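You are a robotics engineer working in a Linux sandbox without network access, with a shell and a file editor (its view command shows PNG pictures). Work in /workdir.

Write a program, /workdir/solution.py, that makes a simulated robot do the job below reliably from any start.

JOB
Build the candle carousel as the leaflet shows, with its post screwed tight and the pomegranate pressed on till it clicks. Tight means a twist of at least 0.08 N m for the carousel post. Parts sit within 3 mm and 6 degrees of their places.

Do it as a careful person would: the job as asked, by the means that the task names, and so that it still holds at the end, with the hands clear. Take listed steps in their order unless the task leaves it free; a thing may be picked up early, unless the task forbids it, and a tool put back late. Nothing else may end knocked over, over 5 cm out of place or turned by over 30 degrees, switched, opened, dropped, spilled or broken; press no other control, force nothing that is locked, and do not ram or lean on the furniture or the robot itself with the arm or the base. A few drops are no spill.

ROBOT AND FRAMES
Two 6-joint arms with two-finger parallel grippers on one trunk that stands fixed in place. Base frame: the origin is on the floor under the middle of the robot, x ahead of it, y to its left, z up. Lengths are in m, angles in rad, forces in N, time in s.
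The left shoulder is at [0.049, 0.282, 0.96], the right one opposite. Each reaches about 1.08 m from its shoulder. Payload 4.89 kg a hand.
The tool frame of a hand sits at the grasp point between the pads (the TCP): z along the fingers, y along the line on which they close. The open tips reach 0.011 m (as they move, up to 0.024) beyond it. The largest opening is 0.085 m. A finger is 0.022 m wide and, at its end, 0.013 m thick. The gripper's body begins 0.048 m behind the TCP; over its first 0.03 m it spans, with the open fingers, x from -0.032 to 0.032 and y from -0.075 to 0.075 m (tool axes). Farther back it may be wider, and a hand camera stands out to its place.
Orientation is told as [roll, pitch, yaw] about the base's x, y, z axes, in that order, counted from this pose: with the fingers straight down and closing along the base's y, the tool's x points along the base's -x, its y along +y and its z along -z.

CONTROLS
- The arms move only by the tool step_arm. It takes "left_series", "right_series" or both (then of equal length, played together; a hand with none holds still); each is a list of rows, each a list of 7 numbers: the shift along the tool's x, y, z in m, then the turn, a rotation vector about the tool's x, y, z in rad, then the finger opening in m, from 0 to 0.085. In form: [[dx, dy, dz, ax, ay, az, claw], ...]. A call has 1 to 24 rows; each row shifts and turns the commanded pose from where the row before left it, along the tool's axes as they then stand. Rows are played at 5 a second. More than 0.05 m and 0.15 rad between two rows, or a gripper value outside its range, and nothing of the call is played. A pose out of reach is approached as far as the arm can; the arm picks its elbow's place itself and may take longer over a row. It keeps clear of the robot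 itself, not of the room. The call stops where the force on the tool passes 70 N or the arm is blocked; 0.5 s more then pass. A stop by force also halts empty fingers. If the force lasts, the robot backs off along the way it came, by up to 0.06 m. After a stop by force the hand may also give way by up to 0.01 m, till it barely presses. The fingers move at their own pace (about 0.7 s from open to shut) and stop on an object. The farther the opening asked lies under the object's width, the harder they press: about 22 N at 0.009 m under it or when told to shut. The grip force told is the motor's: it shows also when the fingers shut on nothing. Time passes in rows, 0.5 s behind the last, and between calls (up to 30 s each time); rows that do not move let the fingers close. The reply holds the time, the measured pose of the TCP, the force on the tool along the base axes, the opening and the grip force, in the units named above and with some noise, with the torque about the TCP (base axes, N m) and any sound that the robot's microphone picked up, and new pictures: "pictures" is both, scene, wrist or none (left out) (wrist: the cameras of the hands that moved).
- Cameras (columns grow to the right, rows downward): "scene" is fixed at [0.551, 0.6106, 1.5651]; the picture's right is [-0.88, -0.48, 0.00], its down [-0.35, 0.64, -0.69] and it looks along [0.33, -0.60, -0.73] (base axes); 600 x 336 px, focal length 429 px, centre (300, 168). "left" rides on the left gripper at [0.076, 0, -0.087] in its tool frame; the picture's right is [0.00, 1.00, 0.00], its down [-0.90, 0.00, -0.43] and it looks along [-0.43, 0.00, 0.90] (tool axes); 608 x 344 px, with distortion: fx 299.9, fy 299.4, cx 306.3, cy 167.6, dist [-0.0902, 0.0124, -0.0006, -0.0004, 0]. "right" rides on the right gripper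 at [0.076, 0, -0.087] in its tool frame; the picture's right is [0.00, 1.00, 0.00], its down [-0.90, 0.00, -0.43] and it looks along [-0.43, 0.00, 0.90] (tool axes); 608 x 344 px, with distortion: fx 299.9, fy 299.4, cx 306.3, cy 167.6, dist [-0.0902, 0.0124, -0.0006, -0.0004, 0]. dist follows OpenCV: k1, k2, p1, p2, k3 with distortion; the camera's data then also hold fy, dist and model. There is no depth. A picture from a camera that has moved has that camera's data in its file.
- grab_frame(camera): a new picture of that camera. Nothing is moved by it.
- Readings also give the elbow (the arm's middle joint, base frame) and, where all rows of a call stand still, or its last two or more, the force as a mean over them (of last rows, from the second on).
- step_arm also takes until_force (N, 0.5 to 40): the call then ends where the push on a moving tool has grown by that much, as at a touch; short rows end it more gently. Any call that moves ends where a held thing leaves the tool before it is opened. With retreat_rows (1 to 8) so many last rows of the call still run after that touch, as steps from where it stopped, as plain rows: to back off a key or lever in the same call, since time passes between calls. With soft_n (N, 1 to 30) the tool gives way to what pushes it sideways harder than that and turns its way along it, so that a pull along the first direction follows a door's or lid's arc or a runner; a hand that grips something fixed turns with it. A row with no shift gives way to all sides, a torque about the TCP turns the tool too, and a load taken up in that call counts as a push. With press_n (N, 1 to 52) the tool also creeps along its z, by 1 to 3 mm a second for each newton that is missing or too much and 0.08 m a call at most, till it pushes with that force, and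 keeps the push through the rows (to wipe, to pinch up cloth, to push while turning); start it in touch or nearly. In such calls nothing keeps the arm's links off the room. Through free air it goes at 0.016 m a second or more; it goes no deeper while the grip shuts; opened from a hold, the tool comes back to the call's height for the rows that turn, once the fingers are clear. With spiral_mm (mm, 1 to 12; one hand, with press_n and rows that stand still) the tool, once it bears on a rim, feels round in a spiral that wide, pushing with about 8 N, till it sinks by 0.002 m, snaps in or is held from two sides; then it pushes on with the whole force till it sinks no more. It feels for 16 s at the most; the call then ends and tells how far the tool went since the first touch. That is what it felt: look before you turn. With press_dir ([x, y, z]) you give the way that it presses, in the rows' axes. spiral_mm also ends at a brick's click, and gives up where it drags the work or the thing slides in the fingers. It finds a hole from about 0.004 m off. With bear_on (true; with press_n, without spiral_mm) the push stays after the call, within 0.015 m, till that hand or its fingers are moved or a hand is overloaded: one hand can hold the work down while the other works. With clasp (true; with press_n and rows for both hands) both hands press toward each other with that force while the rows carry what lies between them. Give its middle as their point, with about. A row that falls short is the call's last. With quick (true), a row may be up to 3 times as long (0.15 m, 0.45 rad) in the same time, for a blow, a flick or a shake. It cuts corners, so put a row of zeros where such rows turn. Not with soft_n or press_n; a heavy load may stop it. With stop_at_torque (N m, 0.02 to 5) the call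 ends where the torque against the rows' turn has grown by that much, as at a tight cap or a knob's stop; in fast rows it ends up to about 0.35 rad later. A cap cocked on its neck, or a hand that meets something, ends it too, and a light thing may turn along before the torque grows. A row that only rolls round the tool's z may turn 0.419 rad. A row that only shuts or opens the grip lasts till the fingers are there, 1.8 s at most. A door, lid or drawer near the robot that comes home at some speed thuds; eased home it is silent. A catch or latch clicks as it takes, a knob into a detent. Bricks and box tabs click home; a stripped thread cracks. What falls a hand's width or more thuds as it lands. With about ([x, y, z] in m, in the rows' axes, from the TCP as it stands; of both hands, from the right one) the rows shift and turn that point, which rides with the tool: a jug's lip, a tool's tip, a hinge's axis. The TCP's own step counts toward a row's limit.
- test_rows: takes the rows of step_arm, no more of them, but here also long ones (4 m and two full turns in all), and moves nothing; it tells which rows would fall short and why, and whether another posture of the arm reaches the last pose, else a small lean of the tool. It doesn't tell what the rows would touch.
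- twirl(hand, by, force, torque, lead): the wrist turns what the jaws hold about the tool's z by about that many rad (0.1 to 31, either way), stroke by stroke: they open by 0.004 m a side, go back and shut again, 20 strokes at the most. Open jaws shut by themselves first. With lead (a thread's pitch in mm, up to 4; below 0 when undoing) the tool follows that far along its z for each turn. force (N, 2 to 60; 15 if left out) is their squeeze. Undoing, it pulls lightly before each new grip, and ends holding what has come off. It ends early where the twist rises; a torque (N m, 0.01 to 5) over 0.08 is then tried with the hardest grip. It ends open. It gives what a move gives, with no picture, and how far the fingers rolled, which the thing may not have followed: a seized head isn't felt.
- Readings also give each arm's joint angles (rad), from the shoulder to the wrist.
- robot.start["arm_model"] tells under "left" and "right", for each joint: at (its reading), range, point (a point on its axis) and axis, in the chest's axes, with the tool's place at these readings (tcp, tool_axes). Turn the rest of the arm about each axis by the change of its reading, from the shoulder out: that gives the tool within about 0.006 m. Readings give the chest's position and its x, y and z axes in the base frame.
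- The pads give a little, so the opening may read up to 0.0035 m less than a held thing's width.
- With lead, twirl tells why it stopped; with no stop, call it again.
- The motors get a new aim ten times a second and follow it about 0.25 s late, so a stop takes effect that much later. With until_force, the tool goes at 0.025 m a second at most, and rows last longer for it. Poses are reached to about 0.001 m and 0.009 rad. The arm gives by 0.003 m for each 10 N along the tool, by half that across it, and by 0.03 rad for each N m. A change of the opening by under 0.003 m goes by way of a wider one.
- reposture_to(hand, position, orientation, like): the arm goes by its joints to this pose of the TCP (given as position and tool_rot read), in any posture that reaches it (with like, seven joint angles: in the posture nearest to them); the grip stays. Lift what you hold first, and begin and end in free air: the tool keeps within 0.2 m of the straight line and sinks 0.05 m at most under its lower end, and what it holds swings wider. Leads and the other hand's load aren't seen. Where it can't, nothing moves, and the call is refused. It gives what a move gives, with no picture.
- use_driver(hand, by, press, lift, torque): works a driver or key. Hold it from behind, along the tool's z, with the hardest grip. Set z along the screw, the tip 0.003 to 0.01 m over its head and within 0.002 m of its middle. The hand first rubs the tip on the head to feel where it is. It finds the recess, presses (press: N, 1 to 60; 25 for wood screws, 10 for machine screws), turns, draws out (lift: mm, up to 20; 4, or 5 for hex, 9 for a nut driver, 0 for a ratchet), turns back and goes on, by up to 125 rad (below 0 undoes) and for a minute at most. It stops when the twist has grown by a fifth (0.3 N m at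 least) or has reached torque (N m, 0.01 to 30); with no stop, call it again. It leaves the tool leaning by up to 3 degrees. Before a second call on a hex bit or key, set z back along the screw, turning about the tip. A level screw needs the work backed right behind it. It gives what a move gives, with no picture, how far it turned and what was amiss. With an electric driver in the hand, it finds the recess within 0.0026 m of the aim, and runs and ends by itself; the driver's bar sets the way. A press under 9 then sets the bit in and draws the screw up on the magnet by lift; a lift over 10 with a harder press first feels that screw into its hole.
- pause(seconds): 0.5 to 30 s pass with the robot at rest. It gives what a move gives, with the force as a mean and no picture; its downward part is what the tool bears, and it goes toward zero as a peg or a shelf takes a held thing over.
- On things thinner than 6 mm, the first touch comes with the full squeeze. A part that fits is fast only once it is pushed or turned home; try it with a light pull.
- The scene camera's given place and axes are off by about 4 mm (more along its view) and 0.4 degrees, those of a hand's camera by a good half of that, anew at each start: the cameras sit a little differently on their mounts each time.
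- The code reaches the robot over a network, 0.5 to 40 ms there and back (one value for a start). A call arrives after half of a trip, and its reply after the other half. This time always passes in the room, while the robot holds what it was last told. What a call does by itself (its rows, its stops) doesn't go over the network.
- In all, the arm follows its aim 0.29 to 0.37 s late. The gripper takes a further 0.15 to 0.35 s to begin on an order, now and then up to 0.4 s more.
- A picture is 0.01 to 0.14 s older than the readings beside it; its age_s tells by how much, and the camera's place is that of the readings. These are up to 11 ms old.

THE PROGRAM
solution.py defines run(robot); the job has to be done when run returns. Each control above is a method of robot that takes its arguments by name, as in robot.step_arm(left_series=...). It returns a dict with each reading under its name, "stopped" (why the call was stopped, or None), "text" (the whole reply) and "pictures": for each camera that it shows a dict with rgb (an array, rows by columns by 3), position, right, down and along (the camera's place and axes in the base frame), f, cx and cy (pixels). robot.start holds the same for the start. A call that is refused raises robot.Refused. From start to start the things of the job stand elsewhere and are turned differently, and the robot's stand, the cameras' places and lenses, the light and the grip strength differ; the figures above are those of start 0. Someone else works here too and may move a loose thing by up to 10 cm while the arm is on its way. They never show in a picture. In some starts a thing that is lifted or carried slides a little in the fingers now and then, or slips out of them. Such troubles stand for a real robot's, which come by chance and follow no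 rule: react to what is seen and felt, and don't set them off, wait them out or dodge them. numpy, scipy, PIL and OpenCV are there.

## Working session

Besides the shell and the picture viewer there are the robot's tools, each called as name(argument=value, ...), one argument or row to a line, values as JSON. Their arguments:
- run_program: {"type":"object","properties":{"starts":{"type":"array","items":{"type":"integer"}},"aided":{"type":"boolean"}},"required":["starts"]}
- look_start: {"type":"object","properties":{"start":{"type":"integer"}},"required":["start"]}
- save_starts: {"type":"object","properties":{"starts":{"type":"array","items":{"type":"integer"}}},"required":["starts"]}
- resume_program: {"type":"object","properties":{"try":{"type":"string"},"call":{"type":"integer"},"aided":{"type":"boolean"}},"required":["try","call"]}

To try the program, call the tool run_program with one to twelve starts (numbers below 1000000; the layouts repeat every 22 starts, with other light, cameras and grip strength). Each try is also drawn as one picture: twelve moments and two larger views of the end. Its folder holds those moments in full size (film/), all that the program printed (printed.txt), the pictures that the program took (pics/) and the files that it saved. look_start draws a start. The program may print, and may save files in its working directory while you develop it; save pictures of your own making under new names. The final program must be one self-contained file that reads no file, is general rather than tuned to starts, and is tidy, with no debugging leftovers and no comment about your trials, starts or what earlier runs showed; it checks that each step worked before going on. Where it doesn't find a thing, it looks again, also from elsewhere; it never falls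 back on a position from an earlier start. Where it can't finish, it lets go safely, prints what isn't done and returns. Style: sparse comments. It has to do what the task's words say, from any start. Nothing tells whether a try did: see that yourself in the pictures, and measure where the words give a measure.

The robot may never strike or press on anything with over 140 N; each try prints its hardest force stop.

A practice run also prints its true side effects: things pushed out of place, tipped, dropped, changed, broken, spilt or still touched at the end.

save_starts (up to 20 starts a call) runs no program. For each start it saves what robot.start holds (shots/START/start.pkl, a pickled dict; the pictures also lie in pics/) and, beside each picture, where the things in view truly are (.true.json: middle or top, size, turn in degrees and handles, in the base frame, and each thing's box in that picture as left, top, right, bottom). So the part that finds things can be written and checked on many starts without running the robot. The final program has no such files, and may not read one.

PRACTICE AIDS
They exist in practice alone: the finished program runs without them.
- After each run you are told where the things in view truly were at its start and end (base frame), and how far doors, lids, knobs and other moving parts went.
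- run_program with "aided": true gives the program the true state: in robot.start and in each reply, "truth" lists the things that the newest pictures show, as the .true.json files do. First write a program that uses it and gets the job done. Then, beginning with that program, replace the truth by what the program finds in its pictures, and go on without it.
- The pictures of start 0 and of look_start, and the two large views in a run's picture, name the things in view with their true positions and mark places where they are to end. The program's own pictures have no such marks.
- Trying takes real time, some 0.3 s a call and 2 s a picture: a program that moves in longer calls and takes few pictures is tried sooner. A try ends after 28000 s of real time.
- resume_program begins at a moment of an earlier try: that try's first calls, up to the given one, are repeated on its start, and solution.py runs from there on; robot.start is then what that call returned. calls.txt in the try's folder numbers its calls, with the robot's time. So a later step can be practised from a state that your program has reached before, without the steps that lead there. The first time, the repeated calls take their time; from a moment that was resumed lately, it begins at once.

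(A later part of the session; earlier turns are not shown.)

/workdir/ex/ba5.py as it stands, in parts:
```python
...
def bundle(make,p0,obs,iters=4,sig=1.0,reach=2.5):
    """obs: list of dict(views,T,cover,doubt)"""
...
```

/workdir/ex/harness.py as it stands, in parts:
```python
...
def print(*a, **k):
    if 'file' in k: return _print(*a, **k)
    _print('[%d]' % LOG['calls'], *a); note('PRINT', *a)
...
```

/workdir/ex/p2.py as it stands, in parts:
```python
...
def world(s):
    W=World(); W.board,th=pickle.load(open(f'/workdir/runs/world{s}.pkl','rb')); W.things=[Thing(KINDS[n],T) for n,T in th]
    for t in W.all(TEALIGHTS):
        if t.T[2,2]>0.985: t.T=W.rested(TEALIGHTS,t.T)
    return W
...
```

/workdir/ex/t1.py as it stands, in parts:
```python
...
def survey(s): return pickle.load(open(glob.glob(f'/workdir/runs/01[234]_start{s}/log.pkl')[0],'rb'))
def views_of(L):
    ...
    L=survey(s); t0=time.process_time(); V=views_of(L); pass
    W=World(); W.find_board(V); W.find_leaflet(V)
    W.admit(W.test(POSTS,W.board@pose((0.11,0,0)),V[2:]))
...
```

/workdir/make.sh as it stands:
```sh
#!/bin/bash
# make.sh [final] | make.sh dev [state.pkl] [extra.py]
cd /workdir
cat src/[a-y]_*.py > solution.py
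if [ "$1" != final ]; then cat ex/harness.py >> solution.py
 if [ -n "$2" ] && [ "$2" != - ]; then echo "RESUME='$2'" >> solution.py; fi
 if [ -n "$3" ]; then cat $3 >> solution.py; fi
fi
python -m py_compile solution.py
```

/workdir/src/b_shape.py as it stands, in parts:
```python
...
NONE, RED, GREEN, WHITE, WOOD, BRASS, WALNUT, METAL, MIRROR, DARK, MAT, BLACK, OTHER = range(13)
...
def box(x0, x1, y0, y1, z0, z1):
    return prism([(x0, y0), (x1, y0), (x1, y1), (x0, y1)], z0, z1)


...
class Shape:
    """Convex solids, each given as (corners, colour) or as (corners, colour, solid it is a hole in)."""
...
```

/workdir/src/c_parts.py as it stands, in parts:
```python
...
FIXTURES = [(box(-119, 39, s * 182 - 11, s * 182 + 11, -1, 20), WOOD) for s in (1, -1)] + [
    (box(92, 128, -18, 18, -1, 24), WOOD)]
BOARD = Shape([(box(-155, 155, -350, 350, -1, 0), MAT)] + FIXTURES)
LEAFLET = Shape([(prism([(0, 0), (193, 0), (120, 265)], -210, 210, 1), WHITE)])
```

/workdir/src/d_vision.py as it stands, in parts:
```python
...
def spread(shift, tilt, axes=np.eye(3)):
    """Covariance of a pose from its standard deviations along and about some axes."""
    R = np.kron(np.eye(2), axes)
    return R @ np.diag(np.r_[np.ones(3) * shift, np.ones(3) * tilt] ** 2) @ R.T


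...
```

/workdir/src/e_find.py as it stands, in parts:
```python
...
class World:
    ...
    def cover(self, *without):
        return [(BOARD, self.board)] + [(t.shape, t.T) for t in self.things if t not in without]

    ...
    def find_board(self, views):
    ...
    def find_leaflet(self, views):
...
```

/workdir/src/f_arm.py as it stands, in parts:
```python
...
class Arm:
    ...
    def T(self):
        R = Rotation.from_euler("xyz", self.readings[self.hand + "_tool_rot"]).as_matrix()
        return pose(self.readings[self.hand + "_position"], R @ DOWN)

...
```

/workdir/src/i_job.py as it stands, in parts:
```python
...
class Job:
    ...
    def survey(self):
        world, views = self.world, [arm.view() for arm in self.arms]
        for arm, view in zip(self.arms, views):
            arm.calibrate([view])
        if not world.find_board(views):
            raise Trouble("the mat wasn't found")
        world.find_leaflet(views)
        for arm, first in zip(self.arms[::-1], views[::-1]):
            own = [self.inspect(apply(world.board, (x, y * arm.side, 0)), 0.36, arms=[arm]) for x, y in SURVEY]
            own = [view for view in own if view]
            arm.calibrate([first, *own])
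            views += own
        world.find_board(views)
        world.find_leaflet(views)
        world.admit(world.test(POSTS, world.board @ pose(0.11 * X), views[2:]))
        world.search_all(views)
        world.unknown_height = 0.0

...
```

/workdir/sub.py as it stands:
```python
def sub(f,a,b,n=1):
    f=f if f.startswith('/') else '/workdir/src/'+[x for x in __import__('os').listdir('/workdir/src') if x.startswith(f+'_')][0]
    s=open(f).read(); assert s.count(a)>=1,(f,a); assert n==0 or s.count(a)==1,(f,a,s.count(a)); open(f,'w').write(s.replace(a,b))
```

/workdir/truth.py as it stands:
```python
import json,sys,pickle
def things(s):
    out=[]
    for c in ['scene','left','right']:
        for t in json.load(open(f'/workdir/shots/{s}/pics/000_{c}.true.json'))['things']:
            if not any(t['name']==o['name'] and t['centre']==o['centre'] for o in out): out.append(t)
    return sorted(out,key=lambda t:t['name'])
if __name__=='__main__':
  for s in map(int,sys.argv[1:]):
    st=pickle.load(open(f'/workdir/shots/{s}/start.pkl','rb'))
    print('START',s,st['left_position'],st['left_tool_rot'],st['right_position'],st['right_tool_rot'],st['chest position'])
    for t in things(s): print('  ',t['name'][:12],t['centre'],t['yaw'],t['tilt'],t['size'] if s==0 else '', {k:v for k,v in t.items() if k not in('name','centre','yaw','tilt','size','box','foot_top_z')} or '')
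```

```bash
cd /workdir; python - <<'EOF'
from sub import sub
sub('c','box(-155, 155, -350, 350, -1, 0), MAT','box(-155, 155, -350, 350, -2.5, -1.5), MAT')
sub('/workdir/ex/t1.py',"W=World(); W.find_board(V); W.find_leaflet(V)","W=World(); W.find_board(V[2:]); W.find_leaflet(V); W.unknown_height=0")
sub('i',"        world.find_board(views)\n        world.find_leaflet(views)\n        world.admit","        world.find_board(views[2:])\n        world.find_leaflet(views)\n        world.admit")
EOF
cd ex; python t1.py 0 1 2 3 4 5 6 7 8 9 10 > /tmp/a.txt & python t1.py 11 12 13 14 15 16 17 18 19 20 21; wait; cat /tmp/a.txt; cd ..; ./make.sh dev
```

```text
start 11 z -1.1 29s;start 12 z -1.3 34s;start 13 z -0.9 31s;start 14 z -0.6 30s;  tealight    [ 0.855 -0.189  0.751] err [ 0.129 -0.013  0.047] tilt 9/0 yaw 169/-114.0 merit 1.08
start 15 z -1.0 30s;start 16 z -1.5 31s;start 17 z -1.0 32s;  tealight    [ 0.662 -0.099  0.751] err [-0.094  0.128 -0.428] tilt 7/0 yaw -170/173.0 merit 0.96
  tealight    [0.808 0.144 0.751] err [-0.134  0.453 -0.389] tilt 6/0 yaw -162/-16.0 merit 1.02
start 18 z -1.2 31s;start 19 z -1.2 28s;start 20 z -1.2 26s;start 21 z -0.9 23s;start 0 z -1.1 30s;start 1 z -1.3 33s;  vane        [0.922 0.215 0.745] err [ 0.807  0.533 -0.214] tilt 28/29 yaw -2/-2.0 merit 0.63
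  tealight    [ 0.753 -0.099  0.75 ] err [-0.262 -0.327 -0.74 ] tilt 5/0 yaw 7/67.0 merit 0.97
start 2 z -0.6 36s;  vane        [0.955 0.353 0.743] err [ 1.195  0.41  -0.756] tilt 33/32 yaw -41/-41.0 merit 0.69
start 3 z -0.9 31s;start 4 z -1.4 36s;  vane        [0.917 0.136 0.748] err [ 0.339 -0.209  0.624] tilt 22/22 yaw 23/23.0 merit 0.69
  hub         [ 0.862 -0.005  0.748] err [0.011 0.206 0.483] tilt 1/0 yaw 76/16.0 merit 0.65
start 5 z -0.6 31s;start 6 z -0.9 31s;  tealight    [ 0.817 -0.21   0.751] err [-0.17  -0.105 -0.362] tilt 8/0 yaw -177/12.0 merit 1.05
start 7 z -1.6 31s;  tealight    [ 0.771 -0.093  0.751] err [-0.239 -0.205 -0.128] tilt 9/0 yaw 179/84.0 merit 1.02
  MISSED melon vane [0.611, 0.255, 0.747] 97.0 109
start 8 z -0.9 30s;  tealight    [ 0.819 -0.091  0.751] err [-0.787 -0.346  0.208] tilt 5/0 yaw 171/168.0 merit 0.98
start 9 z -0.8 26s;  MISSED melon vane [0.848, -0.32, 0.749] -175.0 90
start 10 z -0.7 26s;
```

```bash
cd /workdir/ex; cat > ba6.py <<'EOF'
from ba5 import *
from t1 import survey,views_of
from p2 import world
def board(mx=155,my=350,mz=-1,x0=-119,x1=39,ry=182,rw=11,rh=20,s0=92,s1=128,sw=18,sh=24):
    return [(box(-mx,mx,-my,my,mz-1,mz),MAT)]+[(box(x0,x1,s*ry-rw,s*ry+rw,0,rh),WOOD) for s in (1,-1)]+[(box(s0,s1,-sw,sw,0,sh),WOOD)]
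obs=[]
for s in range(int(sys.argv[1]),22,4):
    V=views_of(survey(s)); W=world(s); T=W.board.copy(); T[2,3]=0.739
    obs.append(dict(views=V[2:],T=T,cover=W.cover()[1:],doubt=spread((0.003,0.003,1e-6),(1e-6,1e-6,0.05))))
bundle(board,dict(mx=155,my=350,mz=-1,x0=-119,x1=39,ry=182,rw=11,rh=20,s0=92,s1=128,sw=18,sh=24),obs,4,sig=3)
EOF
python ba6.py 0 > /tmp/a.txt & python ba6.py 1; wait; cat /tmp/a.txt
```

```text
share 0.745 rms 0.397 {'mx': 155.06, 'my': 350.15, 'mz': -0.75, 'x0': -119.17, 'x1': 39.42, 'ry': 181.65, 'rw': 11.27, 'rh': 18.66, 's0': 91.02, 's1': 128.68, 'sw': 19.02, 'sh': 24.81}
share 0.833 rms 0.320 {'mx': 155.06, 'my': 350.17, 'mz': -0.68, 'x0': -119.3, 'x1': 39.5, 'ry': 181.21, 'rw': 11.68, 'rh': 18.44, 's0': 90.87, 's1': 128.8, 'sw': 19.19, 'sh': 24.92}
share 0.835 rms 0.349 {'mx': 155.06, 'my': 350.17, 'mz': -0.66, 'x0': -119.41, 'x1': 39.3, 'ry': 180.32, 'rw': 12.52, 'rh': 18.5, 's0': 90.78, 's1': 128.83, 'sw': 19.27, 'sh': 24.96}
share 0.910 rms 0.298 {'mx': 155.06, 'my': 350.18, 'mz': -0.67, 'x0': -119.48, 'x1': 39.28, 'ry': 180.11, 'rw': 12.76, 'rh': 18.38, 's0': 90.72, 's1': 128.84, 'sw': 19.3, 'sh': 24.97}
share 0.743 rms 0.430 {'mx': 155.11, 'my': 350.14, 'mz': -0.76, 'x0': -119.25, 'x1': 39.39, 'ry': 181.56, 'rw': 11.37, 'rh': 18.6, 's0': 91.05, 's1': 128.57, 'sw': 18.99, 'sh': 24.98}
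share 0.830 rms 0.353 {'mx': 155.15, 'my': 350.18, 'mz': -0.75, 'x0': -119.51, 'x1': 39.38, 'ry': 180.81, 'rw': 12.07, 'rh': 18.47, 's0': 90.88, 's1': 128.78, 'sw': 19.14, 'sh': 25.01}
share 0.856 rms 0.350 {'mx': 155.15, 'my': 350.18, 'mz': -0.73, 'x0': -119.6, 'x1': 39.32, 'ry': 180.25, 'rw': 12.61, 'rh': 18.46, 's0': 90.79, 's1': 128.84, 'sw': 19.2, 'sh': 25.06}
share 0.907 rms 0.308 {'mx': 155.15, 'my': 350.17, 'mz': -0.73, 'x0': -119.64, 'x1': 39.32, 'ry': 180.13, 'rw': 12.76, 'rh': 18.37, 's0': 90.71, 's1': 128.86, 'sw': 19.23, 'sh': 25.06}
```

```bash
cd /workdir; python - <<'EOF'
from sub import sub
sub('c','''FIXTURES = [(box(-119, 39, s * 182 - 11, s * 182 + 11, -1, 20), WOOD) for s in (1, -1)] + [
    (box(92, 128, -18, 18, -1, 24), WOOD)]
BOARD = Shape([(box(-155, 155, -350, 350, -2.5, -1.5), MAT)] + FIXTURES)''','''FIXTURES = [(box(-119.6, 39.4, s * 180 - 12.8, s * 180 + 12.8, -1, 18.4), WOOD) for s in (1, -1)] + [
    (box(90.8, 128.9, -19.2, 19.2, -1, 25), WOOD)]
BOARD = Shape([(box(-155.1, 155.1, -350.2, 350.2, -1.7, -0.7), MAT)] + FIXTURES)''')
sub('e',"LEVEL, (6, 4, 3, 2), 1.2))","LEVEL, (6, 4, 3, 2), 1.4))")
import truth
for s in range(22):
    print(s,[(t['name'][:5],t['tilt'],t['centre'][2]) for t in truth.things(s) if t['tilt']>1 and 'vane' not in t['name'] and 'leaflet' not in t['name']],end='; ')
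EOF
./make.sh dev
```

```text
0 []; 1 []; 2 []; 3 []; 4 [('red t', 21, 0.747), ('red t', 27, 0.749)]; 5 [('red t', 30, 0.749)]; 6 [('red t', 17, 0.746)]; 7 []; 8 []; 9 []; 10 []; 11 [('slott', 10, 0.744)]; 12 []; 13 [('red t', 27, 0.749)]; 14 []; 15 []; 16 [('red t', 19, 0.747)]; 17 [('red t', 21, 0.747)]; 18 []; 19 [('red t', 22, 0.748), ('slott', 15, 0.746)]; 20 []; 21 [('red t', 25, 0.748)]; 
```

run_program(
  starts=[0,10,16,21],
)

```text
start 0: the program ran to its end; ended at 710 s after 321 calls; force stops 0; side effects: carousel vane0 is still touched; picture: runs/017_start0/film.png
truly, at the start (base frame, m): red tealight middle [0.936, 0.156, 0.751], turned 103.0 degrees; red tealight middle [0.881, 0.261, 0.751], turned 13.0 degrees; red tealight middle [0.883, -0.153, 0.751], turned 9.0 degrees; red tealight middle [0.843, -0.327, 0.751], turned 16.0 degrees; slotted wooden hub middle [0.908, 0.068, 0.748], turned 21.0 degrees; melon vane middle [0.708, 0.122, 0.748], turned -76.0 degrees; melon vane middle [0.748, 0.231, 0.748], turned -46.0 degrees; melon vane middle [1.035, 0.288, 0.739], turned 114.0 degrees; melon vane middle [0.967, -0.292, 0.743], turned 172.0 degrees; melon vane middle [0.743, -0.346, 0.748], turned 21.0 degrees; melon vane middle [0.965, -0.212, 0.743], turned 169.0 degrees; carousel post middle [0.945, -0.02, 0.817], turned 0.0 degrees; pomegranate finial middle [0.801, 0.099, 0.765], turned -85.0 degrees
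truly, at the end (base frame, m): red tealight middle [0.745, 0.017, 0.769], turned 85.0 degrees; red tealight middle [0.817, 0.016, 0.769], turned -69.0 degrees; red tealight middle [0.744, -0.055, 0.769], turned -15.0 degrees; red tealight middle [0.816, -0.056, 0.769], turned 105.0 degrees; slotted wooden hub middle [0.781, -0.019, 0.891], turned 14.0 degrees; melon vane middle [0.42, -0.286, 1.047], turned 180.0 degrees; melon vane middle [0.748, 0.231, 0.748], turned -46.0 degrees; melon vane middle [1.035, 0.288, 0.739], turned 114.0 degrees; melon vane middle [0.966, -0.292, 0.743], turned 172.0 degrees; melon vane middle [0.743, -0.346, 0.748], turned 21.0 degrees; melon vane middle [0.965, -0.212, 0.743], turned 169.0 degrees; carousel post middle [0.781, -0.02, 0.835], turned 7.0 degrees; pomegranate finial middle [0.801, 0.099, 0.765], turned -85.0 degrees
[149] the fingers closed to 5.5 mm on a vane
[158] the fingers closed to 5.1 mm on a vane
[253] the vane didn't go in
[320] the vane didn't go in
[321] cpu 61 s, time 710.2

start 10: the program ran to its end; ended at 799 s after 389 calls; force stops 0; side effects: carousel vane5 is still touched; picture: runs/017_start10/film.png
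truly, at the start (base frame, m): red tealight middle [0.725, 0.336, 0.751], turned 46.0 degrees; red tealight middle [0.664, 0.32, 0.751], turned 92.0 degrees; red tealight middle [0.996, -0.199, 0.742], turned 15.0 degrees; red tealight middle [0.926, -0.176, 0.751], turned 52.0 degrees; slotted wooden hub middle [0.68, 0.155, 0.748], turned 15.0 degrees; melon vane middle [0.68, 0.246, 0.759], turned 90.0 degrees; melon vane middle [0.909, 0.296, 0.748], turned 164.0 degrees; melon vane middle [0.81, 0.246, 0.759], turned 90.0 degrees; melon vane middle [0.639, -0.185, 0.747], turned 98.0 degrees; melon vane middle [0.703, -0.299, 0.743], turned 103.0 degrees; melon vane middle [0.808, -0.114, 0.748], turned 132.0 degrees; carousel post middle [0.895, 0.03, 0.817], turned 0.0 degrees; pomegranate finial middle [0.868, -0.273, 0.765], turned -84.0 degrees; marble carousel foot middle [0.73, 0.03, 0.753], turned -90.0 degrees; carousel board middle [0.785, 0.03, 0.746], turned -90.0 degrees
truly, at the end (base frame, m): red tealight middle [0.766, 0.066, 0.769], turned 36.0 degrees; red tealight middle [0.693, 0.067, 0.769], turned 132.0 degrees; red tealight middle [0.765, -0.006, 0.769], turned 87.0 degrees; red tealight middle [0.693, -0.005, 0.769], turned 80.0 degrees; slotted wooden hub middle [0.73, 0.03, 0.891], turned 1.0 degrees; melon vane middle [0.68, 0.246, 0.759], turned 90.0 degrees; melon vane middle [0.909, 0.296, 0.748], turned 164.0 degrees; melon vane middle [0.81, 0.246, 0.759], turned 90.0 degrees; melon vane middle [0.639, -0.184, 0.747], turned 98.0 degrees; melon vane middle [0.703, -0.298, 0.743], turned 103.0 degrees; melon vane middle [0.418, -0.285, 1.049], turned -180.0 degrees; carousel post middle [0.73, 0.03, 0.835], turned 5.0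 degrees; pomegranate finial middle [0.868, -0.273, 0.765], turned -84.0 degrees
[187] the vane didn't go in
[257] the vane didn't go in
[322] the vane didn't go in
[388] the vane didn't go in
[389] cpu 66 s, time 798.9

start 16: the program ran to its end; ended at 741 s after 278 calls; force stops 0; side effects: none; picture: runs/017_start16/film.png
truly, at the start (base frame, m): red tealight middle [0.953, 0.28, 0.747], turned -109.0 degrees; red tealight middle [0.9, -0.121, 0.751], turned 64.0 degrees; red tealight middle [0.899, -0.413, 0.751], turned 13.0 degrees; red tealight middle [0.876, -0.189, 0.751], turned -8.0 degrees; slotted wooden hub middle [0.893, 0.016, 0.748], turned -81.0 degrees; melon vane middle [0.767, 0.238, 0.748], turned -5.0 degrees; melon vane middle [0.885, 0.23, 0.748], turned -86.0 degrees; melon vane middle [0.72, 0.081, 0.754], turned 5.0 degrees; melon vane middle [0.633, -0.354, 0.743], turned 49.0 degrees; melon vane middle [0.77, -0.399, 0.743], turned 48.0 degrees; melon vane middle [0.694, -0.191, 0.748], turned 3.0 degrees; carousel post middle [0.895, -0.07, 0.817], turned 0.0 degrees; pomegranate finial middle [1.038, -0.352, 0.756], turned 47.0 degrees; marble carousel foot middle [0.73, -0.07, 0.753], turned -90.0 degrees; carousel board middle [0.785, -0.07, 0.746], turned -90.0 degrees
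truly, at the end (base frame, m): red tealight middle [0.766, -0.034, 0.769], turned -178.0 degrees; red tealight middle [0.694, -0.106, 0.769], turned -4.0 degrees; red tealight middle [0.766, -0.106, 0.769], turned 62.0 degrees; red tealight middle [0.694, -0.034, 0.769], turned -13.0 degrees; slotted wooden hub middle [0.73, -0.07, 0.891], turned -81.0 degrees; melon vane middle [0.69, -0.102, 0.903], turned -141.0 degrees; melon vane middle [0.777, -0.089, 0.903], turned -22.0 degrees; melon vane middle [0.682, -0.051, 0.903], turned 159.0 degrees; melon vane middle [0.77, -0.038, 0.903], turned 39.0 degrees; melon vane middle [0.723, -0.019, 0.903], turned 99.0 degrees; melon vane middle [0.737, -0.121, 0.903], turned -81.0 degrees; carousel post middle [0.73, -0.07, 0.835], turned 20.0 degrees; pomegranate finial middle [0.73, -0.07, 0.929], turned 80.0 degrees
[133] a vane doesn't sit in its place
[154] things near a vane aren't where they were
[215] the right hand didn't get there: stopped in row 2 (right hand): the held thing left the tool; the commanded pose is now the measured one
[215] a vane slipped out of the fingers
[278] cpu 83 s, time 741.2

start 21: the program ran to its end; ended at 138 s after 42 calls; force stops 0; side effects: none; picture: runs/017_start21/film.png
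truly, at the start (base frame, m): red tealight middle [0.562, 0.262, 0.748], turned -12.0 degrees; red tealight middle [0.549, -0.078, 0.751], turned 125.0 degrees; red tealight middle [0.918, -0.101, 0.751], turned 128.0 degrees; red tealight middle [0.858, -0.058, 0.751], turned -152.0 degrees; slotted wooden hub middle [0.695, 0.315, 0.739], turned -131.0 degrees; melon vane middle [0.47, 0.119, 0.748], turned -82.0 degrees; melon vane middle [0.565, 0.065, 0.759], turned 135.0 degrees; melon vane middle [0.611, 0.111, 0.759], turned 135.0 degrees; melon vane middle [0.977, -0.25, 0.748], turned -133.0 degrees; melon vane middle [0.85, -0.309, 0.748], turned -12.0 degrees; melon vane middle [0.916, -0.196, 0.759], turned -45.0 degrees; carousel post middle [0.824, 0.018, 0.817], turned 45.0 degrees; pomegranate finial middle [0.794, -0.021, 0.765], turned -178.0 degrees; marble carousel foot middle [0.707, -0.099, 0.753], turned -45.0 degrees; carousel board middle [0.746, -0.06, 0.746], turned -45.0 degrees
truly, at the end (base frame, m): red tealight middle [0.562, 0.262, 0.748], turned -12.0 degrees; red tealight middle [0.549, -0.078, 0.751], turned 125.0 degrees; red tealight middle [0.918, -0.101, 0.751], turned 128.0 degrees; red tealight middle [0.858, -0.058, 0.751], turned -152.0 degrees; slotted wooden hub middle [0.695, 0.315, 0.739], turned -131.0 degrees; melon vane middle [0.47, 0.119, 0.748], turned -82.0 degrees; melon vane middle [0.565, 0.065, 0.759], turned 135.0 degrees; melon vane middle [0.611, 0.111, 0.759], turned 135.0 degrees; melon vane middle [0.977, -0.25, 0.748], turned -133.0 degrees; melon vane middle [0.85, -0.309, 0.748], turned -12.0 degrees; melon vane middle [0.916, -0.196, 0.759], turned -45.0 degrees; carousel post middle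 [0.706, -0.099, 0.839], turned 40.0 degrees; pomegranate finial middle [0.794, -0.021, 0.765], turned -178.0 degrees
[29] a post doesn't sit in its place
[30] things near a post aren't where they were
[41] no grip suits a post
[41] no grip suits a post
[41] no grip suits a post
[42] cpu 53 s, time 138.3
```

```bash
cd /workdir/runs; cut -c1-130 017_start16/notes.txt | sed 's/  */ /g; s/\[ /[/g; s/ \]/]/g'
```

```text
[10] take post [0.895 -0.07 0.817] tilt 0 right grip 3 pitch -15 skew 0.0
[12] refit post True offset 0.2
[19] load 0.79 mm [-0.6 -0. 0.] deg [0. -0. -0.]
[19] base foot 0.52 mm [0. 0.2 -0.] deg [0. -0. -0.8]
[20] load 0.84 mm [-0. -0. 0.] deg [0. -0. -0.]
[26] insert post True calls 6 end mm [0.3 -0.4 4.1] deg [-0. -0. 0.3]
[28] verify post share 0.88 n 111 mm [-0.1 -0.6 3.9] deg [-0.1 0.3 106.7]
[29] base foot 0.59 mm [0.5 0.1 0.] deg [0. 0. 0.9]
[37] base foot 0.59 mm [-0.3 -0.2 0.] deg [0. 0. -0.3]
[37] verify post share 0.81 n 105 mm [-0. -0.3 -0.2] deg [-0. -0. 0.1]
[37] take tealight [0.9 -0.12 0.747] tilt 0 right grip 2 pitch -10 skew 0.0
[38] refit tealight True offset 0.6
[44] load 0.95 mm [-0. 0. 0.] deg [0. -0. -0.]
[44] base foot 0.64 mm [0.3 0.2 0.] deg [0. 0. 0.3]
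[45] load 0.95 mm [0. -0. 0.] deg [0. -0. -0.]
[48] insert tealight True calls 3 end mm [0.2 -0. 0.1] deg [-0. -0.2 0.1]
[50] verify tealight share 0.97 n 95 mm [0. 0. -0.1] deg [0.2 -0.3 90.4]
[50] take tealight [0.876 -0.189 0.747] tilt 0 right grip 2 pitch -10 skew 0.0
[51] refit tealight True offset 0.1
[57] load 0.92 mm [-0.3 -0. 0.] deg [-0. -0. 0.]
[57] base foot 0.66 mm [-0. -0.4 0.] deg [0. -0. -0.3]
[58] load 0.89 mm [0. -0. 0.] deg [-0. -0. 0.]
[62] insert tealight True calls 4 end mm [-0.2 -0.2 0.5] deg [0.1 -0. -0.1]
[64] verify tealight share 0.98 n 94 mm [-0.1 -0.2 0.3] deg [-0.2 0.2 90.]
[64] take tealight [0.899 -0.413 0.747] tilt 0 right grip 4 pitch 10 skew 0.0
[65] refit tealight True offset 0.7
[72] load 0.85 mm [0.8 -0.1 -0.] deg [0. -0. 0.]
[72] base foot 0.69 mm [-0.2 0.4 0.] deg [-0. -0. 0.2]
[73] load 0.86 mm [0. 0. -0.] deg [0. 0. -0.]
[78] insert tealight True calls 5 end mm [-0.1 -0.1 0.1] deg [0.1 -0.1 0.3]
[80] verify tealight share 0.75 n 74 mm [0.2 0.3 0.2] deg [0.5 -3.3 90.]
[80] take tealight [0.952 0.28 0.744] tilt 17 left grip 0 pitch -30 skew 0.0
[82] refit tealight True offset 1.4
[88] load 0.88 mm [-0.3 0.3 -0.] deg [0. 0. -0.]
[88] base foot 0.68 mm [-0.3 -0.8 0.] deg [0. 0. -0.4]
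[89] load 0.85 mm [0. 0.1 -0.] deg [0. 0. -0.]
[95] insert tealight True calls 6 end mm [0.2 -0. 0.5] deg [-0.2 0.3 -0.3]
[97] verify tealight share 0.98 n 109 mm [0.5 0.2 0.4] deg [-0.2 -0.3 14.6]
[97] take hub [0.893 0.016 0.748] tilt 0 left grip 1 pitch -15 skew 0.0
[98] refit hub True offset 0.5
[104] load 0.75 mm [-0.1 0.1 0.] deg [-0. -0. 0.]
[104] base post 0.80 mm [0.1 0.7 0.2] deg [-0. 0. -0.1]
[105] load 0.87 mm [-1.7 -0.1 2.] deg [-0. -0.7 0.]
[111] insert hub True calls 6 end mm [-1.1 -1.3 -1.7] deg [-0.5 0.1 -0.1]
[113] verify hub share 0.95 n 158 mm [-0.6 -0.8 -1.3] deg [-0.5 0.4 60.1]
[113] take vane [0.694 -0.191 0.749] tilt 28 left grip 45 pitch 15 skew 0.2
[114] refit vane True offset 1.3
[122] load 0.92 mm [0.5 0.5 -1.9] deg [-0.2 0.4 -0.]
[122] base hub 0.94 mm [-1.6 0.9 1.3] deg [0.1 0.6 -0.2]
[123] load 0.88 mm [-0.2 0.1 0.4] deg [-0.1 -0.2 -0.1]
[129] insert vane True calls 6 end mm [0.4 -0. 0.2] deg [-0.1 -0.4 0.1]
[131] verify vane share 0.93 n 237 mm [-0.2 -0.4 1.8] deg [-1.8 6.3 -0.]
[133] verify vane share 0.91 n 451 mm [-0.1 -0.3 1.3] deg [-1.5 6.1 -0.1]
[133] refit vane True offset 7.9
[133] PRINT a vane doesn't sit in its place
[133] take vane [0.72 0.081 0.754] tilt 6 right grip 36 pitch 0 skew 0.0
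[134] refit vane True offset 1.5
[144] load 0.90 mm [0. 0.4 -0.] deg [-0.2 -0.2 0.]
[144] base hub 0.89 mm [0.4 -1. 0.] deg [0.1 0. -0.1]
[145] load 0.85 mm [-0. 0.1 -0.1] deg [-0.1 -0.1 -0.]
[151] insert vane True calls 6 end mm [-0. 0. -0.] deg [-0.1 0. 0.2]
[153] verify vane share 0.90 n 254 mm [-0.6 -0.6 1.6] deg [-0.6 3.2 0.4]
[153] take vane [0.729 -0.122 0.901] tilt 6 right grip 36 pitch 0 skew 0.0
[154] refit vane True offset 6.6
[154] PRINT things near a vane aren't where they were
[154] take vane [0.732 -0.122 0.903] tilt 4 right grip 36 pitch 0 skew 0.0
[155] refit vane True offset 0.7
[161] load 0.92 mm [0.1 0.3 0.2] deg [-0.1 0.4 0.]
[161] base hub 0.95 mm [0.8 1.2 -0.] deg [-0. -0. 3.6]
[162] load 0.92 mm [-0. 0.1 -0.1] deg [-0.1 -0.1 -0.]
[162] base hub 0.92 mm [-0.2 -0.1 0.] deg [-0. -0. -0.3]
[163] load 0.90 mm [-0.2 0. -0.] deg [-0.1 -0.3 0.]
[166] insert vane True calls 3 end mm [0.6 0.4 -0.] deg [-0.1 -0. -0.2]
[168] verify vane share 0.86 n 245 mm [-0.2 -0.1 1.7] deg [-1.5 3. 0.6]
[168] take vane [0.633 -0.354 0.743] tilt 24 right grip 44 pitch 15 skew 0.0
[170] refit vane True offset 1.3
[178] load 0.88 mm [-1.4 0.4 -0.8] deg [-0.1 -2.9 0.]
[178] base hub 0.93 mm [-0.7 0.2 0.] deg [-0. 0. 2.5]
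[179] load 0.86 mm [0. 0. 0.2] deg [-0.1 0.3 0.]
[179] base hub 0.92 mm [0.2 -0.3 0.] deg [0. 0. 0.1]
[180] load 0.93 mm [0. 0. -0.2] deg [-0.1 -0.1 -0.]
[183] insert vane True calls 3 end mm [0.6 -0.2 1.2] deg [-0. 0. -0.3]
[185] verify vane share 0.94 n 237 mm [-0.5 -0.7 2.2] deg [-1.7 4.6 0.2]
[185] take vane [0.767 0.238 0.749] tilt 28 left grip 36 pitch 0 skew 0.0
[188] refit vane True offset 1.7
[197] load 0.87 mm [0.1 0.4 0.3] deg [-0.2 0.5 -0.1]
[197] base hub 0.77 mm [0.8 0.3 -0.] deg [0. -0. 0.6]
[198] load 0.88 mm [-0. 0.1 -0.1] deg [-0.2 -0. -0.]
[204] insert vane True calls 6 end mm [0.7 -0.2 -0.] deg [0.1 0.1 0.3]
[206] verify vane share 0.90 n 253 mm [0.4 -0.8 1.4] deg [-1.6 3.2 0.1]
[206] take vane [0.77 -0.399 0.743] tilt 24 right grip 37 pitch 0 skew 0.2
[208] refit vane True offset 1.1
[215] PRINT the right hand didn't get there: stopped in row 2 (right hand): the held thing left the tool; the commanded pose is no
[215] PRINT a vane slipped out of the fingers
[216] found vane [0.77 -0.4 0.744] tilt 26 merit 1.09
[216] take vane [0.77 -0.4 0.744] tilt 26 right grip 37 pitch 0 skew 0.2
[217] refit vane True offset 2.6
[224] load 0.85 mm [0.2 0.8 -0.5] deg [-0.2 0.2 0.]
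[224] base hub 0.75 mm [-0.4 -1.2 -0.] deg [-0. 0. 0.4]
[225] load 0.87 mm [0.1 0. -0.1] deg [-0.2 0.1 0.]
[231] insert vane True calls 6 end mm [0.9 0.1 0.6] deg [0.1 0. -0.1]
[233] verify vane share 0.86 n 237 mm [0.1 -0.2 1.7] deg [-1.1 3. 1.1]
[233] take vane [0.885 0.23 0.748] tilt 27 left grip 34 pitch 15 skew 0.4
[235] refit vane True offset 1.6
[243] load 0.85 mm [0.6 -0.1 -3.4] deg [0. -3.4 0.]
[243] base hub 0.84 mm [-0.2 -0.1 -0.] deg [0. -0. 2.9]
[244] load 0.83 mm [0.9 0. -2.] deg [0. 1.1 0.]
[244] base hub 0.82 mm [0.3 0.4 -0.] deg [-0. 0. -2.9]
[245] load 0.84 mm [-0.4 -0. 0.8] deg [0. -0.5 0.]
[260] insert vane True calls 15 end mm [-2.6 1.1 2.7] deg [0.2 0.3 -0.4]
[262] verify vane share 0.91 n 183 mm [-1.2 0.6 2.] deg [-0.7 3.1 1.]
[262] take pomegranate [1.038 -0.352 0.756] tilt 0 right grip 2 pitch -30 skew 0.0
[264] refit pomegranate True offset 0.4
[271] load 0.69 mm [0.2 0.1 0.] deg [-0. -0. 0.]
[271] base hub 0.83 mm [0.3 1. 0.] deg [0. 0.1 4.3]
[272] load 0.62 mm [0. 0. 0.] deg [-0. -0. 0.]
[275] heard: snap
[275] insert pomegranate True calls 3 end mm [0.1 0.5 -0.1] deg [-0.5 0.3 0.1]
[277] verify pomegranate share 0.76 n 54 mm [0.4 0.4 0.3] deg [-0.3 0.1 86.3]
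[278] PRINT cpu 83 s, time 741.2
```

```bash
cd /workdir/runs; c() { cut -c1-130 | sed 's/  */ /g; s/\[ /[/g; s/ \]/]/g'; }; grep -h "insert [pth]" 017_start0/notes.txt 017_start10/notes.txt | c; sed -n '/take vane/,$p' 017_start0/notes.txt | c;  sed -n '/take vane/,$p' 017_start10/notes.txt | c | head -12; cat 017_start21/notes.txt | c
```

```text
[40] insert post True calls 21 end mm [0.6 -0.3 4.3] deg [-0.1 -0. 0.3]
[66] insert tealight True calls 3 end mm [0.2 -0.2 0.1] deg [0. 0. -0.1]
[83] insert tealight True calls 4 end mm [0.5 0. -0.1] deg [-0. 0.2 0.1]
[103] insert tealight True calls 8 end mm [0. 0.8 -0.] deg [0.1 -0.1 0.1]
[123] insert tealight True calls 6 end mm [0.4 -0.2 0.4] deg [-0. 0.3 0.2]
[139] insert hub True calls 4 end mm [0.4 -0.1 0.5] deg [-0.1 -0.3 -0.1]
[21] insert post True calls 3 end mm [0.1 -0.3 4.1] deg [0. -0.1 0.2]
[47] insert tealight True calls 3 end mm [0.8 0.8 0.3] deg [0.2 -0. -0.3]
[65] insert tealight True calls 6 end mm [0.2 0.2 -0.2] deg [0.1 -0.1 0.]
[79] insert tealight True calls 3 end mm [0.1 -0.1 0.7] deg [0.2 0.1 0.1]
[97] insert tealight True calls 6 end mm [-0. 0.4 0.1] deg [0.1 0.2 0.1]
[113] insert hub True calls 6 end mm [0.4 0.5 -0.1] deg [0.1 -0.2 -0.]
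[141] take vane [0.709 0.122 0.748] tilt 27 left grip 39 pitch 0 skew 0.6
[142] refit vane True offset 1.3
[149] PRINT the fingers closed to 5.5 mm on a vane
[149] take vane [0.708 0.122 0.748] tilt 26 right grip 39 pitch 0 skew 0.6
[151] refit vane True offset 3.5
[158] PRINT the fingers closed to 5.1 mm on a vane
[158] take vane [0.71 0.121 0.747] tilt 26 right grip 38 pitch 0 skew 0.4
[159] refit vane True offset 3.9
[165] load 0.89 mm [-0.1 0.7 -1.9] deg [-0.2 0.6 0.1]
[165] base hub 0.44 mm [0.2 0.5 -0.1] deg [-0. -0.6 1.6]
[166] load 0.87 mm [0. 0. 0.] deg [-0.2 0. -0.]
[252] insert vane False calls 86 end mm [-1.7 -0.2 17.8] deg [-0. -0.2 0.2]
[253] PRINT the vane didn't go in
[254] load 0.92 mm [0.8 -0.1 -0.6] deg [-0.2 0.1 -0.1]
[254] base hub 0.42 mm [0.5 -0. 0.] deg [-0. -0. 1.2]
[255] load 0.89 mm [0. 0.1 -0.1] deg [-0.2 -0. -0.]
[319] insert vane False calls 64 end mm [-2.8 0.3 16.4] deg [0.2 -0. 0.1]
[320] PRINT the vane didn't go in
[321] PRINT cpu 61 s, time 710.2
[115] take vane [0.808 -0.114 0.749] tilt 28 right grip 39 pitch 0 skew 0.6
[116] refit vane True offset 1.6
[122] load 0.89 mm [2.5 0.6 -1.1] deg [-0.3 8. 0.]
[122] base hub 0.43 mm [0.1 -0.1 -0.1] deg [-1. 1.2 0.7]
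[123] load 0.93 mm [0. 0.1 0.1] deg [-0.2 0. -0.]
[123] base hub 0.42 mm [0.1 -0.2 -0.] deg [0. -0. 0.6]
[124] load 0.90 mm [0. 0. 0.1] deg [-0.2 0.1 0.]
[186] insert vane False calls 62 end mm [-2.5 0.3 16.4] deg [-0.2 0.1 -0.2]
[187] PRINT the vane didn't go in
[188] load 0.94 mm [-0.1 0. 0.1] deg [-0.1 -0.1 -0.]
[188] base hub 0.43 mm [-0. 0.3 0.] deg [0. 0. -0.6]
[189] load 0.88 mm [-0. 0.1 0.1] deg [-0.1 -0. -0.]
[10] take post [0.824 0.017 0.818] tilt 0 left grip 4 pitch 0 skew 0.0
[11] refit post True offset 0.5
[17] load 0.71 mm [-1.3 0.1 4.2] deg [0. 1.8 0.]
[17] base foot 0.85 mm [0.6 -0.2 0.] deg [0. 0. 0.1]
[18] load 0.73 mm [0.1 0. 0.] deg [-0. -0. 0.]
[18] base foot 0.82 mm [-0.1 -0.2 0.] deg [0. -0. -0.1]
[19] load 0.62 mm [-0.2 -0.4 0.] deg [-0. -0. -0.]
[25] insert post True calls 6 end mm [0.4 -2.9 0.1] deg [-0.1 0.1 0.1]
[27] verify post share 0.79 n 67 mm [-0.1 -1.6 -0.2] deg [-0.2 0.4 105.]
[29] verify post share 0.47 n 74 mm [-0.3 -0.9 -0.7] deg [0.2 0.1 105.]
[29] refit post True offset 4.1
[29] PRINT a post doesn't sit in its place
[29] take post [0.706 -0.099 0.835] tilt 0 right grip 4 pitch 0 skew 0.0
[30] refit post False offset 0.0
[30] PRINT things near a post aren't where they were
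[41] found post [0.623 0.055 0.75] tilt 105 merit 1.08
[41] PRINT no grip suits a post
[41] PRINT no grip suits a post
[41] PRINT no grip suits a post
[42] PRINT cpu 53 s, time 138.3
```

```bash
cd /workdir; ls; wc -l src/*; cat make.sh; cat sub.py; cat ex/harness.py
```

```text
__pycache__
ex
make.sh
mont.py
pics
runs
shots
solution.py
src
start0
sub.py
top.txt
truth.py
v.png
v2.png
   87 src/a_base.py
  132 src/b_shape.py
   61 src/c_parts.py
  200 src/d_vision.py
  319 src/e_find.py
  163 src/f_arm.py
  102 src/g_plan.py
  127 src/h_grips.py
  328 src/i_job.py
 1519 total
#!/bin/bash
# make.sh [final] | make.sh dev [state.pkl] [extra.py]
cd /workdir
cat src/[a-y]_*.py > solution.py
if [ "$1" != final ]; then cat ex/harness.py >> solution.py
 if [ -n "$2" ] && [ "$2" != - ]; then echo "RESUME='$2'" >> solution.py; fi
 if [ -n "$3" ]; then cat $3 >> solution.py; fi
fi
python -m py_compile solution.py
def sub(f,a,b,n=1):
    f=f if f.startswith('/') else '/workdir/src/'+[x for x in __import__('os').listdir('/workdir/src') if x.startswith(f+'_')][0]
    s=open(f).read(); assert s.count(a)>=1,(f,a); assert n==0 or s.count(a)==1,(f,a,s.count(a)); open(f,'w').write(s.replace(a,b))

# ================= development harness (not part of the final program)
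import pickle, copyreg, time, os, sys
np.set_printoptions(precision=3, suppress=True, linewidth=170)
KINDS = {k.name: k for k in (FOOTS, *STEPS, LEAFLETS)}
LOG = dict(calls=0, views=[], events=[])
def note(*a):
    with open('notes.txt', 'a') as f: print('[%d]' % LOG['calls'], *a, file=f)
_print = print
def print(*a, **k):
    if 'file' in k: return _print(*a, **k)
    _print('[%d]' % LOG['calls'], *a); note('PRINT', *a)
class Spy:
    def __init__(s, robot): s.r = robot; s.start = robot.start; s.Refused = robot.Refused
    def __getattr__(s, name):
        def call(**k):
            LOG['calls'] += 1
            r = getattr(s.r, name)(**k)
            if 'truth' in r: LOG['truth'] = r['truth']
            h = 'left' if 'left_series' in k or k.get('hand') == 'left' else 'right'
            heard = [l for l in r['text'].splitlines() if l.startswith('heard')]
            with open('moves.txt', 'a') as f:
                _print(LOG['calls'], name, h, len(k.get(h + '_series', [])), {a: b for a, b in k.items() if 'series' not in a and a != 'hand'}, 't', r.get('time'), r.get(h + '_position'), 'F', r.get(h + '_contact_force'), 'w', r.get(h + '_gripper_width'), r.get('stopped') or '', *heard, file=f)
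            if heard: note(*heard)
            if name == 'step_arm' and k.get('pictures'):
                LOG['views'].append(LOG['calls'])
                pickle.dump(dict(pic=r['pictures'][h], cam=h, read={a: b for a, b in r.items() if a not in ('pictures', 'text')}), open('view%d.pkl' % LOG['calls'], 'wb'))
            return r
        return call
def dump_state(job):
    W = job.world; ix = {id(t): k for k, t in enumerate(W.things)}
    things = [dict(t.__dict__, kind=t.kind.name, shape=None, base=ix.get(id(t.base))) for t in W.things]
    arms = [dict(a.__dict__, robot=None, readings=None, held=ix.get(id(a.held))) for a in job.arms]
    rest = {k: v for k, v in job.__dict__.items() if k not in ('arms', 'world')}
    read = {k: v for k, v in job.arms[0].readings.items() if k != 'pictures'}
    pickle.dump(dict(world=dict(W.__dict__, things=things), arms=arms, rest=rest, read=read, calls=LOG['calls']), open('state%d.pkl' % LOG['calls'], 'wb'))
def load_state(path, robot):
    S = pickle.load(open(path, 'rb')); read = S['read']
    job = Job.__new__(Job); job.__dict__.update(S['rest']); W = job.world = World(); W.__dict__.update(S['world'])
    W.things = []
    for d in S['world']['things']:
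        t = Thing(KINDS[d['kind']], d['T']); t.__dict__.update({k: v for k, v in d.items() if k not in ('kind', 'shape')}); W.things.append(t)
    for t in W.things: t.base = None if t.base is None else W.things[t.base]
    job.arms = []
    for d in S['arms']:
        a = Arm(robot, d['hand'], read); a.__dict__.update({k: v for k, v in d.items() if k not in ('robot', 'readings')}); a.held = None if a.held is None else W.things[a.held]; job.arms.append(a)
    LOG['calls'] = S['calls']
    return job
def wrap(cls, name, after=None, before=None):
    old = getattr(cls, name)
    def new(self, *a, **k):
        pre = before(self, *a, **k) if before else None
        r = old(self, *a, **k)
        if after: after(self, r, pre, *a, **k)
        return r
    setattr(cls, name, new)
def diff(A, B, axes=None):
    axes = A if axes is None else axes
    return 'mm %s deg %s' % (np.round((B[:3, 3] - A[:3, 3]) @ axes[:3, :3] * 1000, 1), np.round(np.degrees(rotvec(B[:3, :3] @ A[:3, :3].T) @ axes[:3, :3]), 1))
def mid(t, T): return T @ pose((0.018, 0, -0.0128) if t.kind is VANES else (0, 0, 0))
wrap(Job, 'step', before=lambda j: dump_state(j))
wrap(Job, 'take', before=lambda j, arm, t, g, tool: note('take', t.kind.name, t.centre, 'tilt %.0f' % np.degrees(between(t.T[:3, 2], Z)), arm.hand, 'grip', g, 'pitch %.0f skew %.1f' % (np.degrees(np.arctan2(t.kind.grips.after[g][0, 2], -t.kind.grips.after[g][2, 2])), gap(t.kind.grips.after[g], t.kind.grips.before[g])[1])))
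wrap(Job, 'sight_load', before=lambda j, arm, v: arm.held.held, after=lambda j, r, pre, arm, v: note('  load', r if isinstance(r, bool) else '%.2f' % r, diff(mid(arm.held, pre), mid(arm.held, arm.held.held), np.eye(4))))
wrap(Job, 'sight_base', before=lambda j, b, v: b.T, after=lambda j, r, pre, b, v: note('  base', b.kind.name, r if isinstance(r, bool) else '%.2f' % r, diff(pre, b.T, np.eye(4))))
wrap(Job, 'insert', before=lambda j, arm, *a: (LOG['calls'], arm.held.held), after=lambda j, r, pre, arm, home, seat: note('  insert', arm.held.kind.name, r, 'calls', LOG['calls'] - pre[0], 'end', diff(mid(arm.held, home @ pre[1]), mid(arm.held, arm.T @ pre[1]), seat)))
wrap(World, 'refit', before=lambda w, t, v: t.T, after=lambda w, r, pre, t, v: note('  refit', t.kind.name, r, 'offset %.1f' % (1000 * offset(t.kind, pre, t.T))))
wrap(World, 'admit', before=lambda w, t: len(w.things), after=lambda w, r, pre, t: len(w.things) > pre and LOG['calls'] > 12 and note('  found', t.kind.name, t.centre, 'tilt %.0f merit %.2f' % (np.degrees(between(t.T[:3, 2], Z)), t.merit)))
_fit = fit
def fit(shape, T, views, cover, doubt, *a):
    r = _fit(shape, T, views, cover, doubt, *a)
    who = sys._getframe(1).f_code.co_name
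    if who == 'attempt': who = sys._getframe(2).f_code.co_name
    if who in ('verify', 'sight_load', 'sight_base', 'seated'):
        LOG['events'].append((LOG['calls'], who, [k.name for k in KINDS.values() if k.shape is shape][0], T, r, [v.T for v in views]))
        if who in ('verify', 'seated'):
            t = sys._getframe(1).f_locals['thing']; note('  verify', t.kind.name, 'share %.2f n %.0f' % r[1:], diff(mid(t, t.base.T @ t.kind.joint.seats[t.seat]), mid(t, r[0])))
    return r
RESUME = None
PATIENCE = 4
def run(robot):
    robot = Spy(robot); t0 = time.process_time()
    job = load_state(RESUME, robot) if RESUME else Job(robot)
    if RESUME: job.survey = lambda: None
    try: job.build()
    finally:
        pickle.dump(LOG['events'], open('events.pkl', 'wb')); dump_state(job)
        print('cpu %.0f s, time %s' % (time.process_time() - t0, job.arms[0].readings['time']))
```

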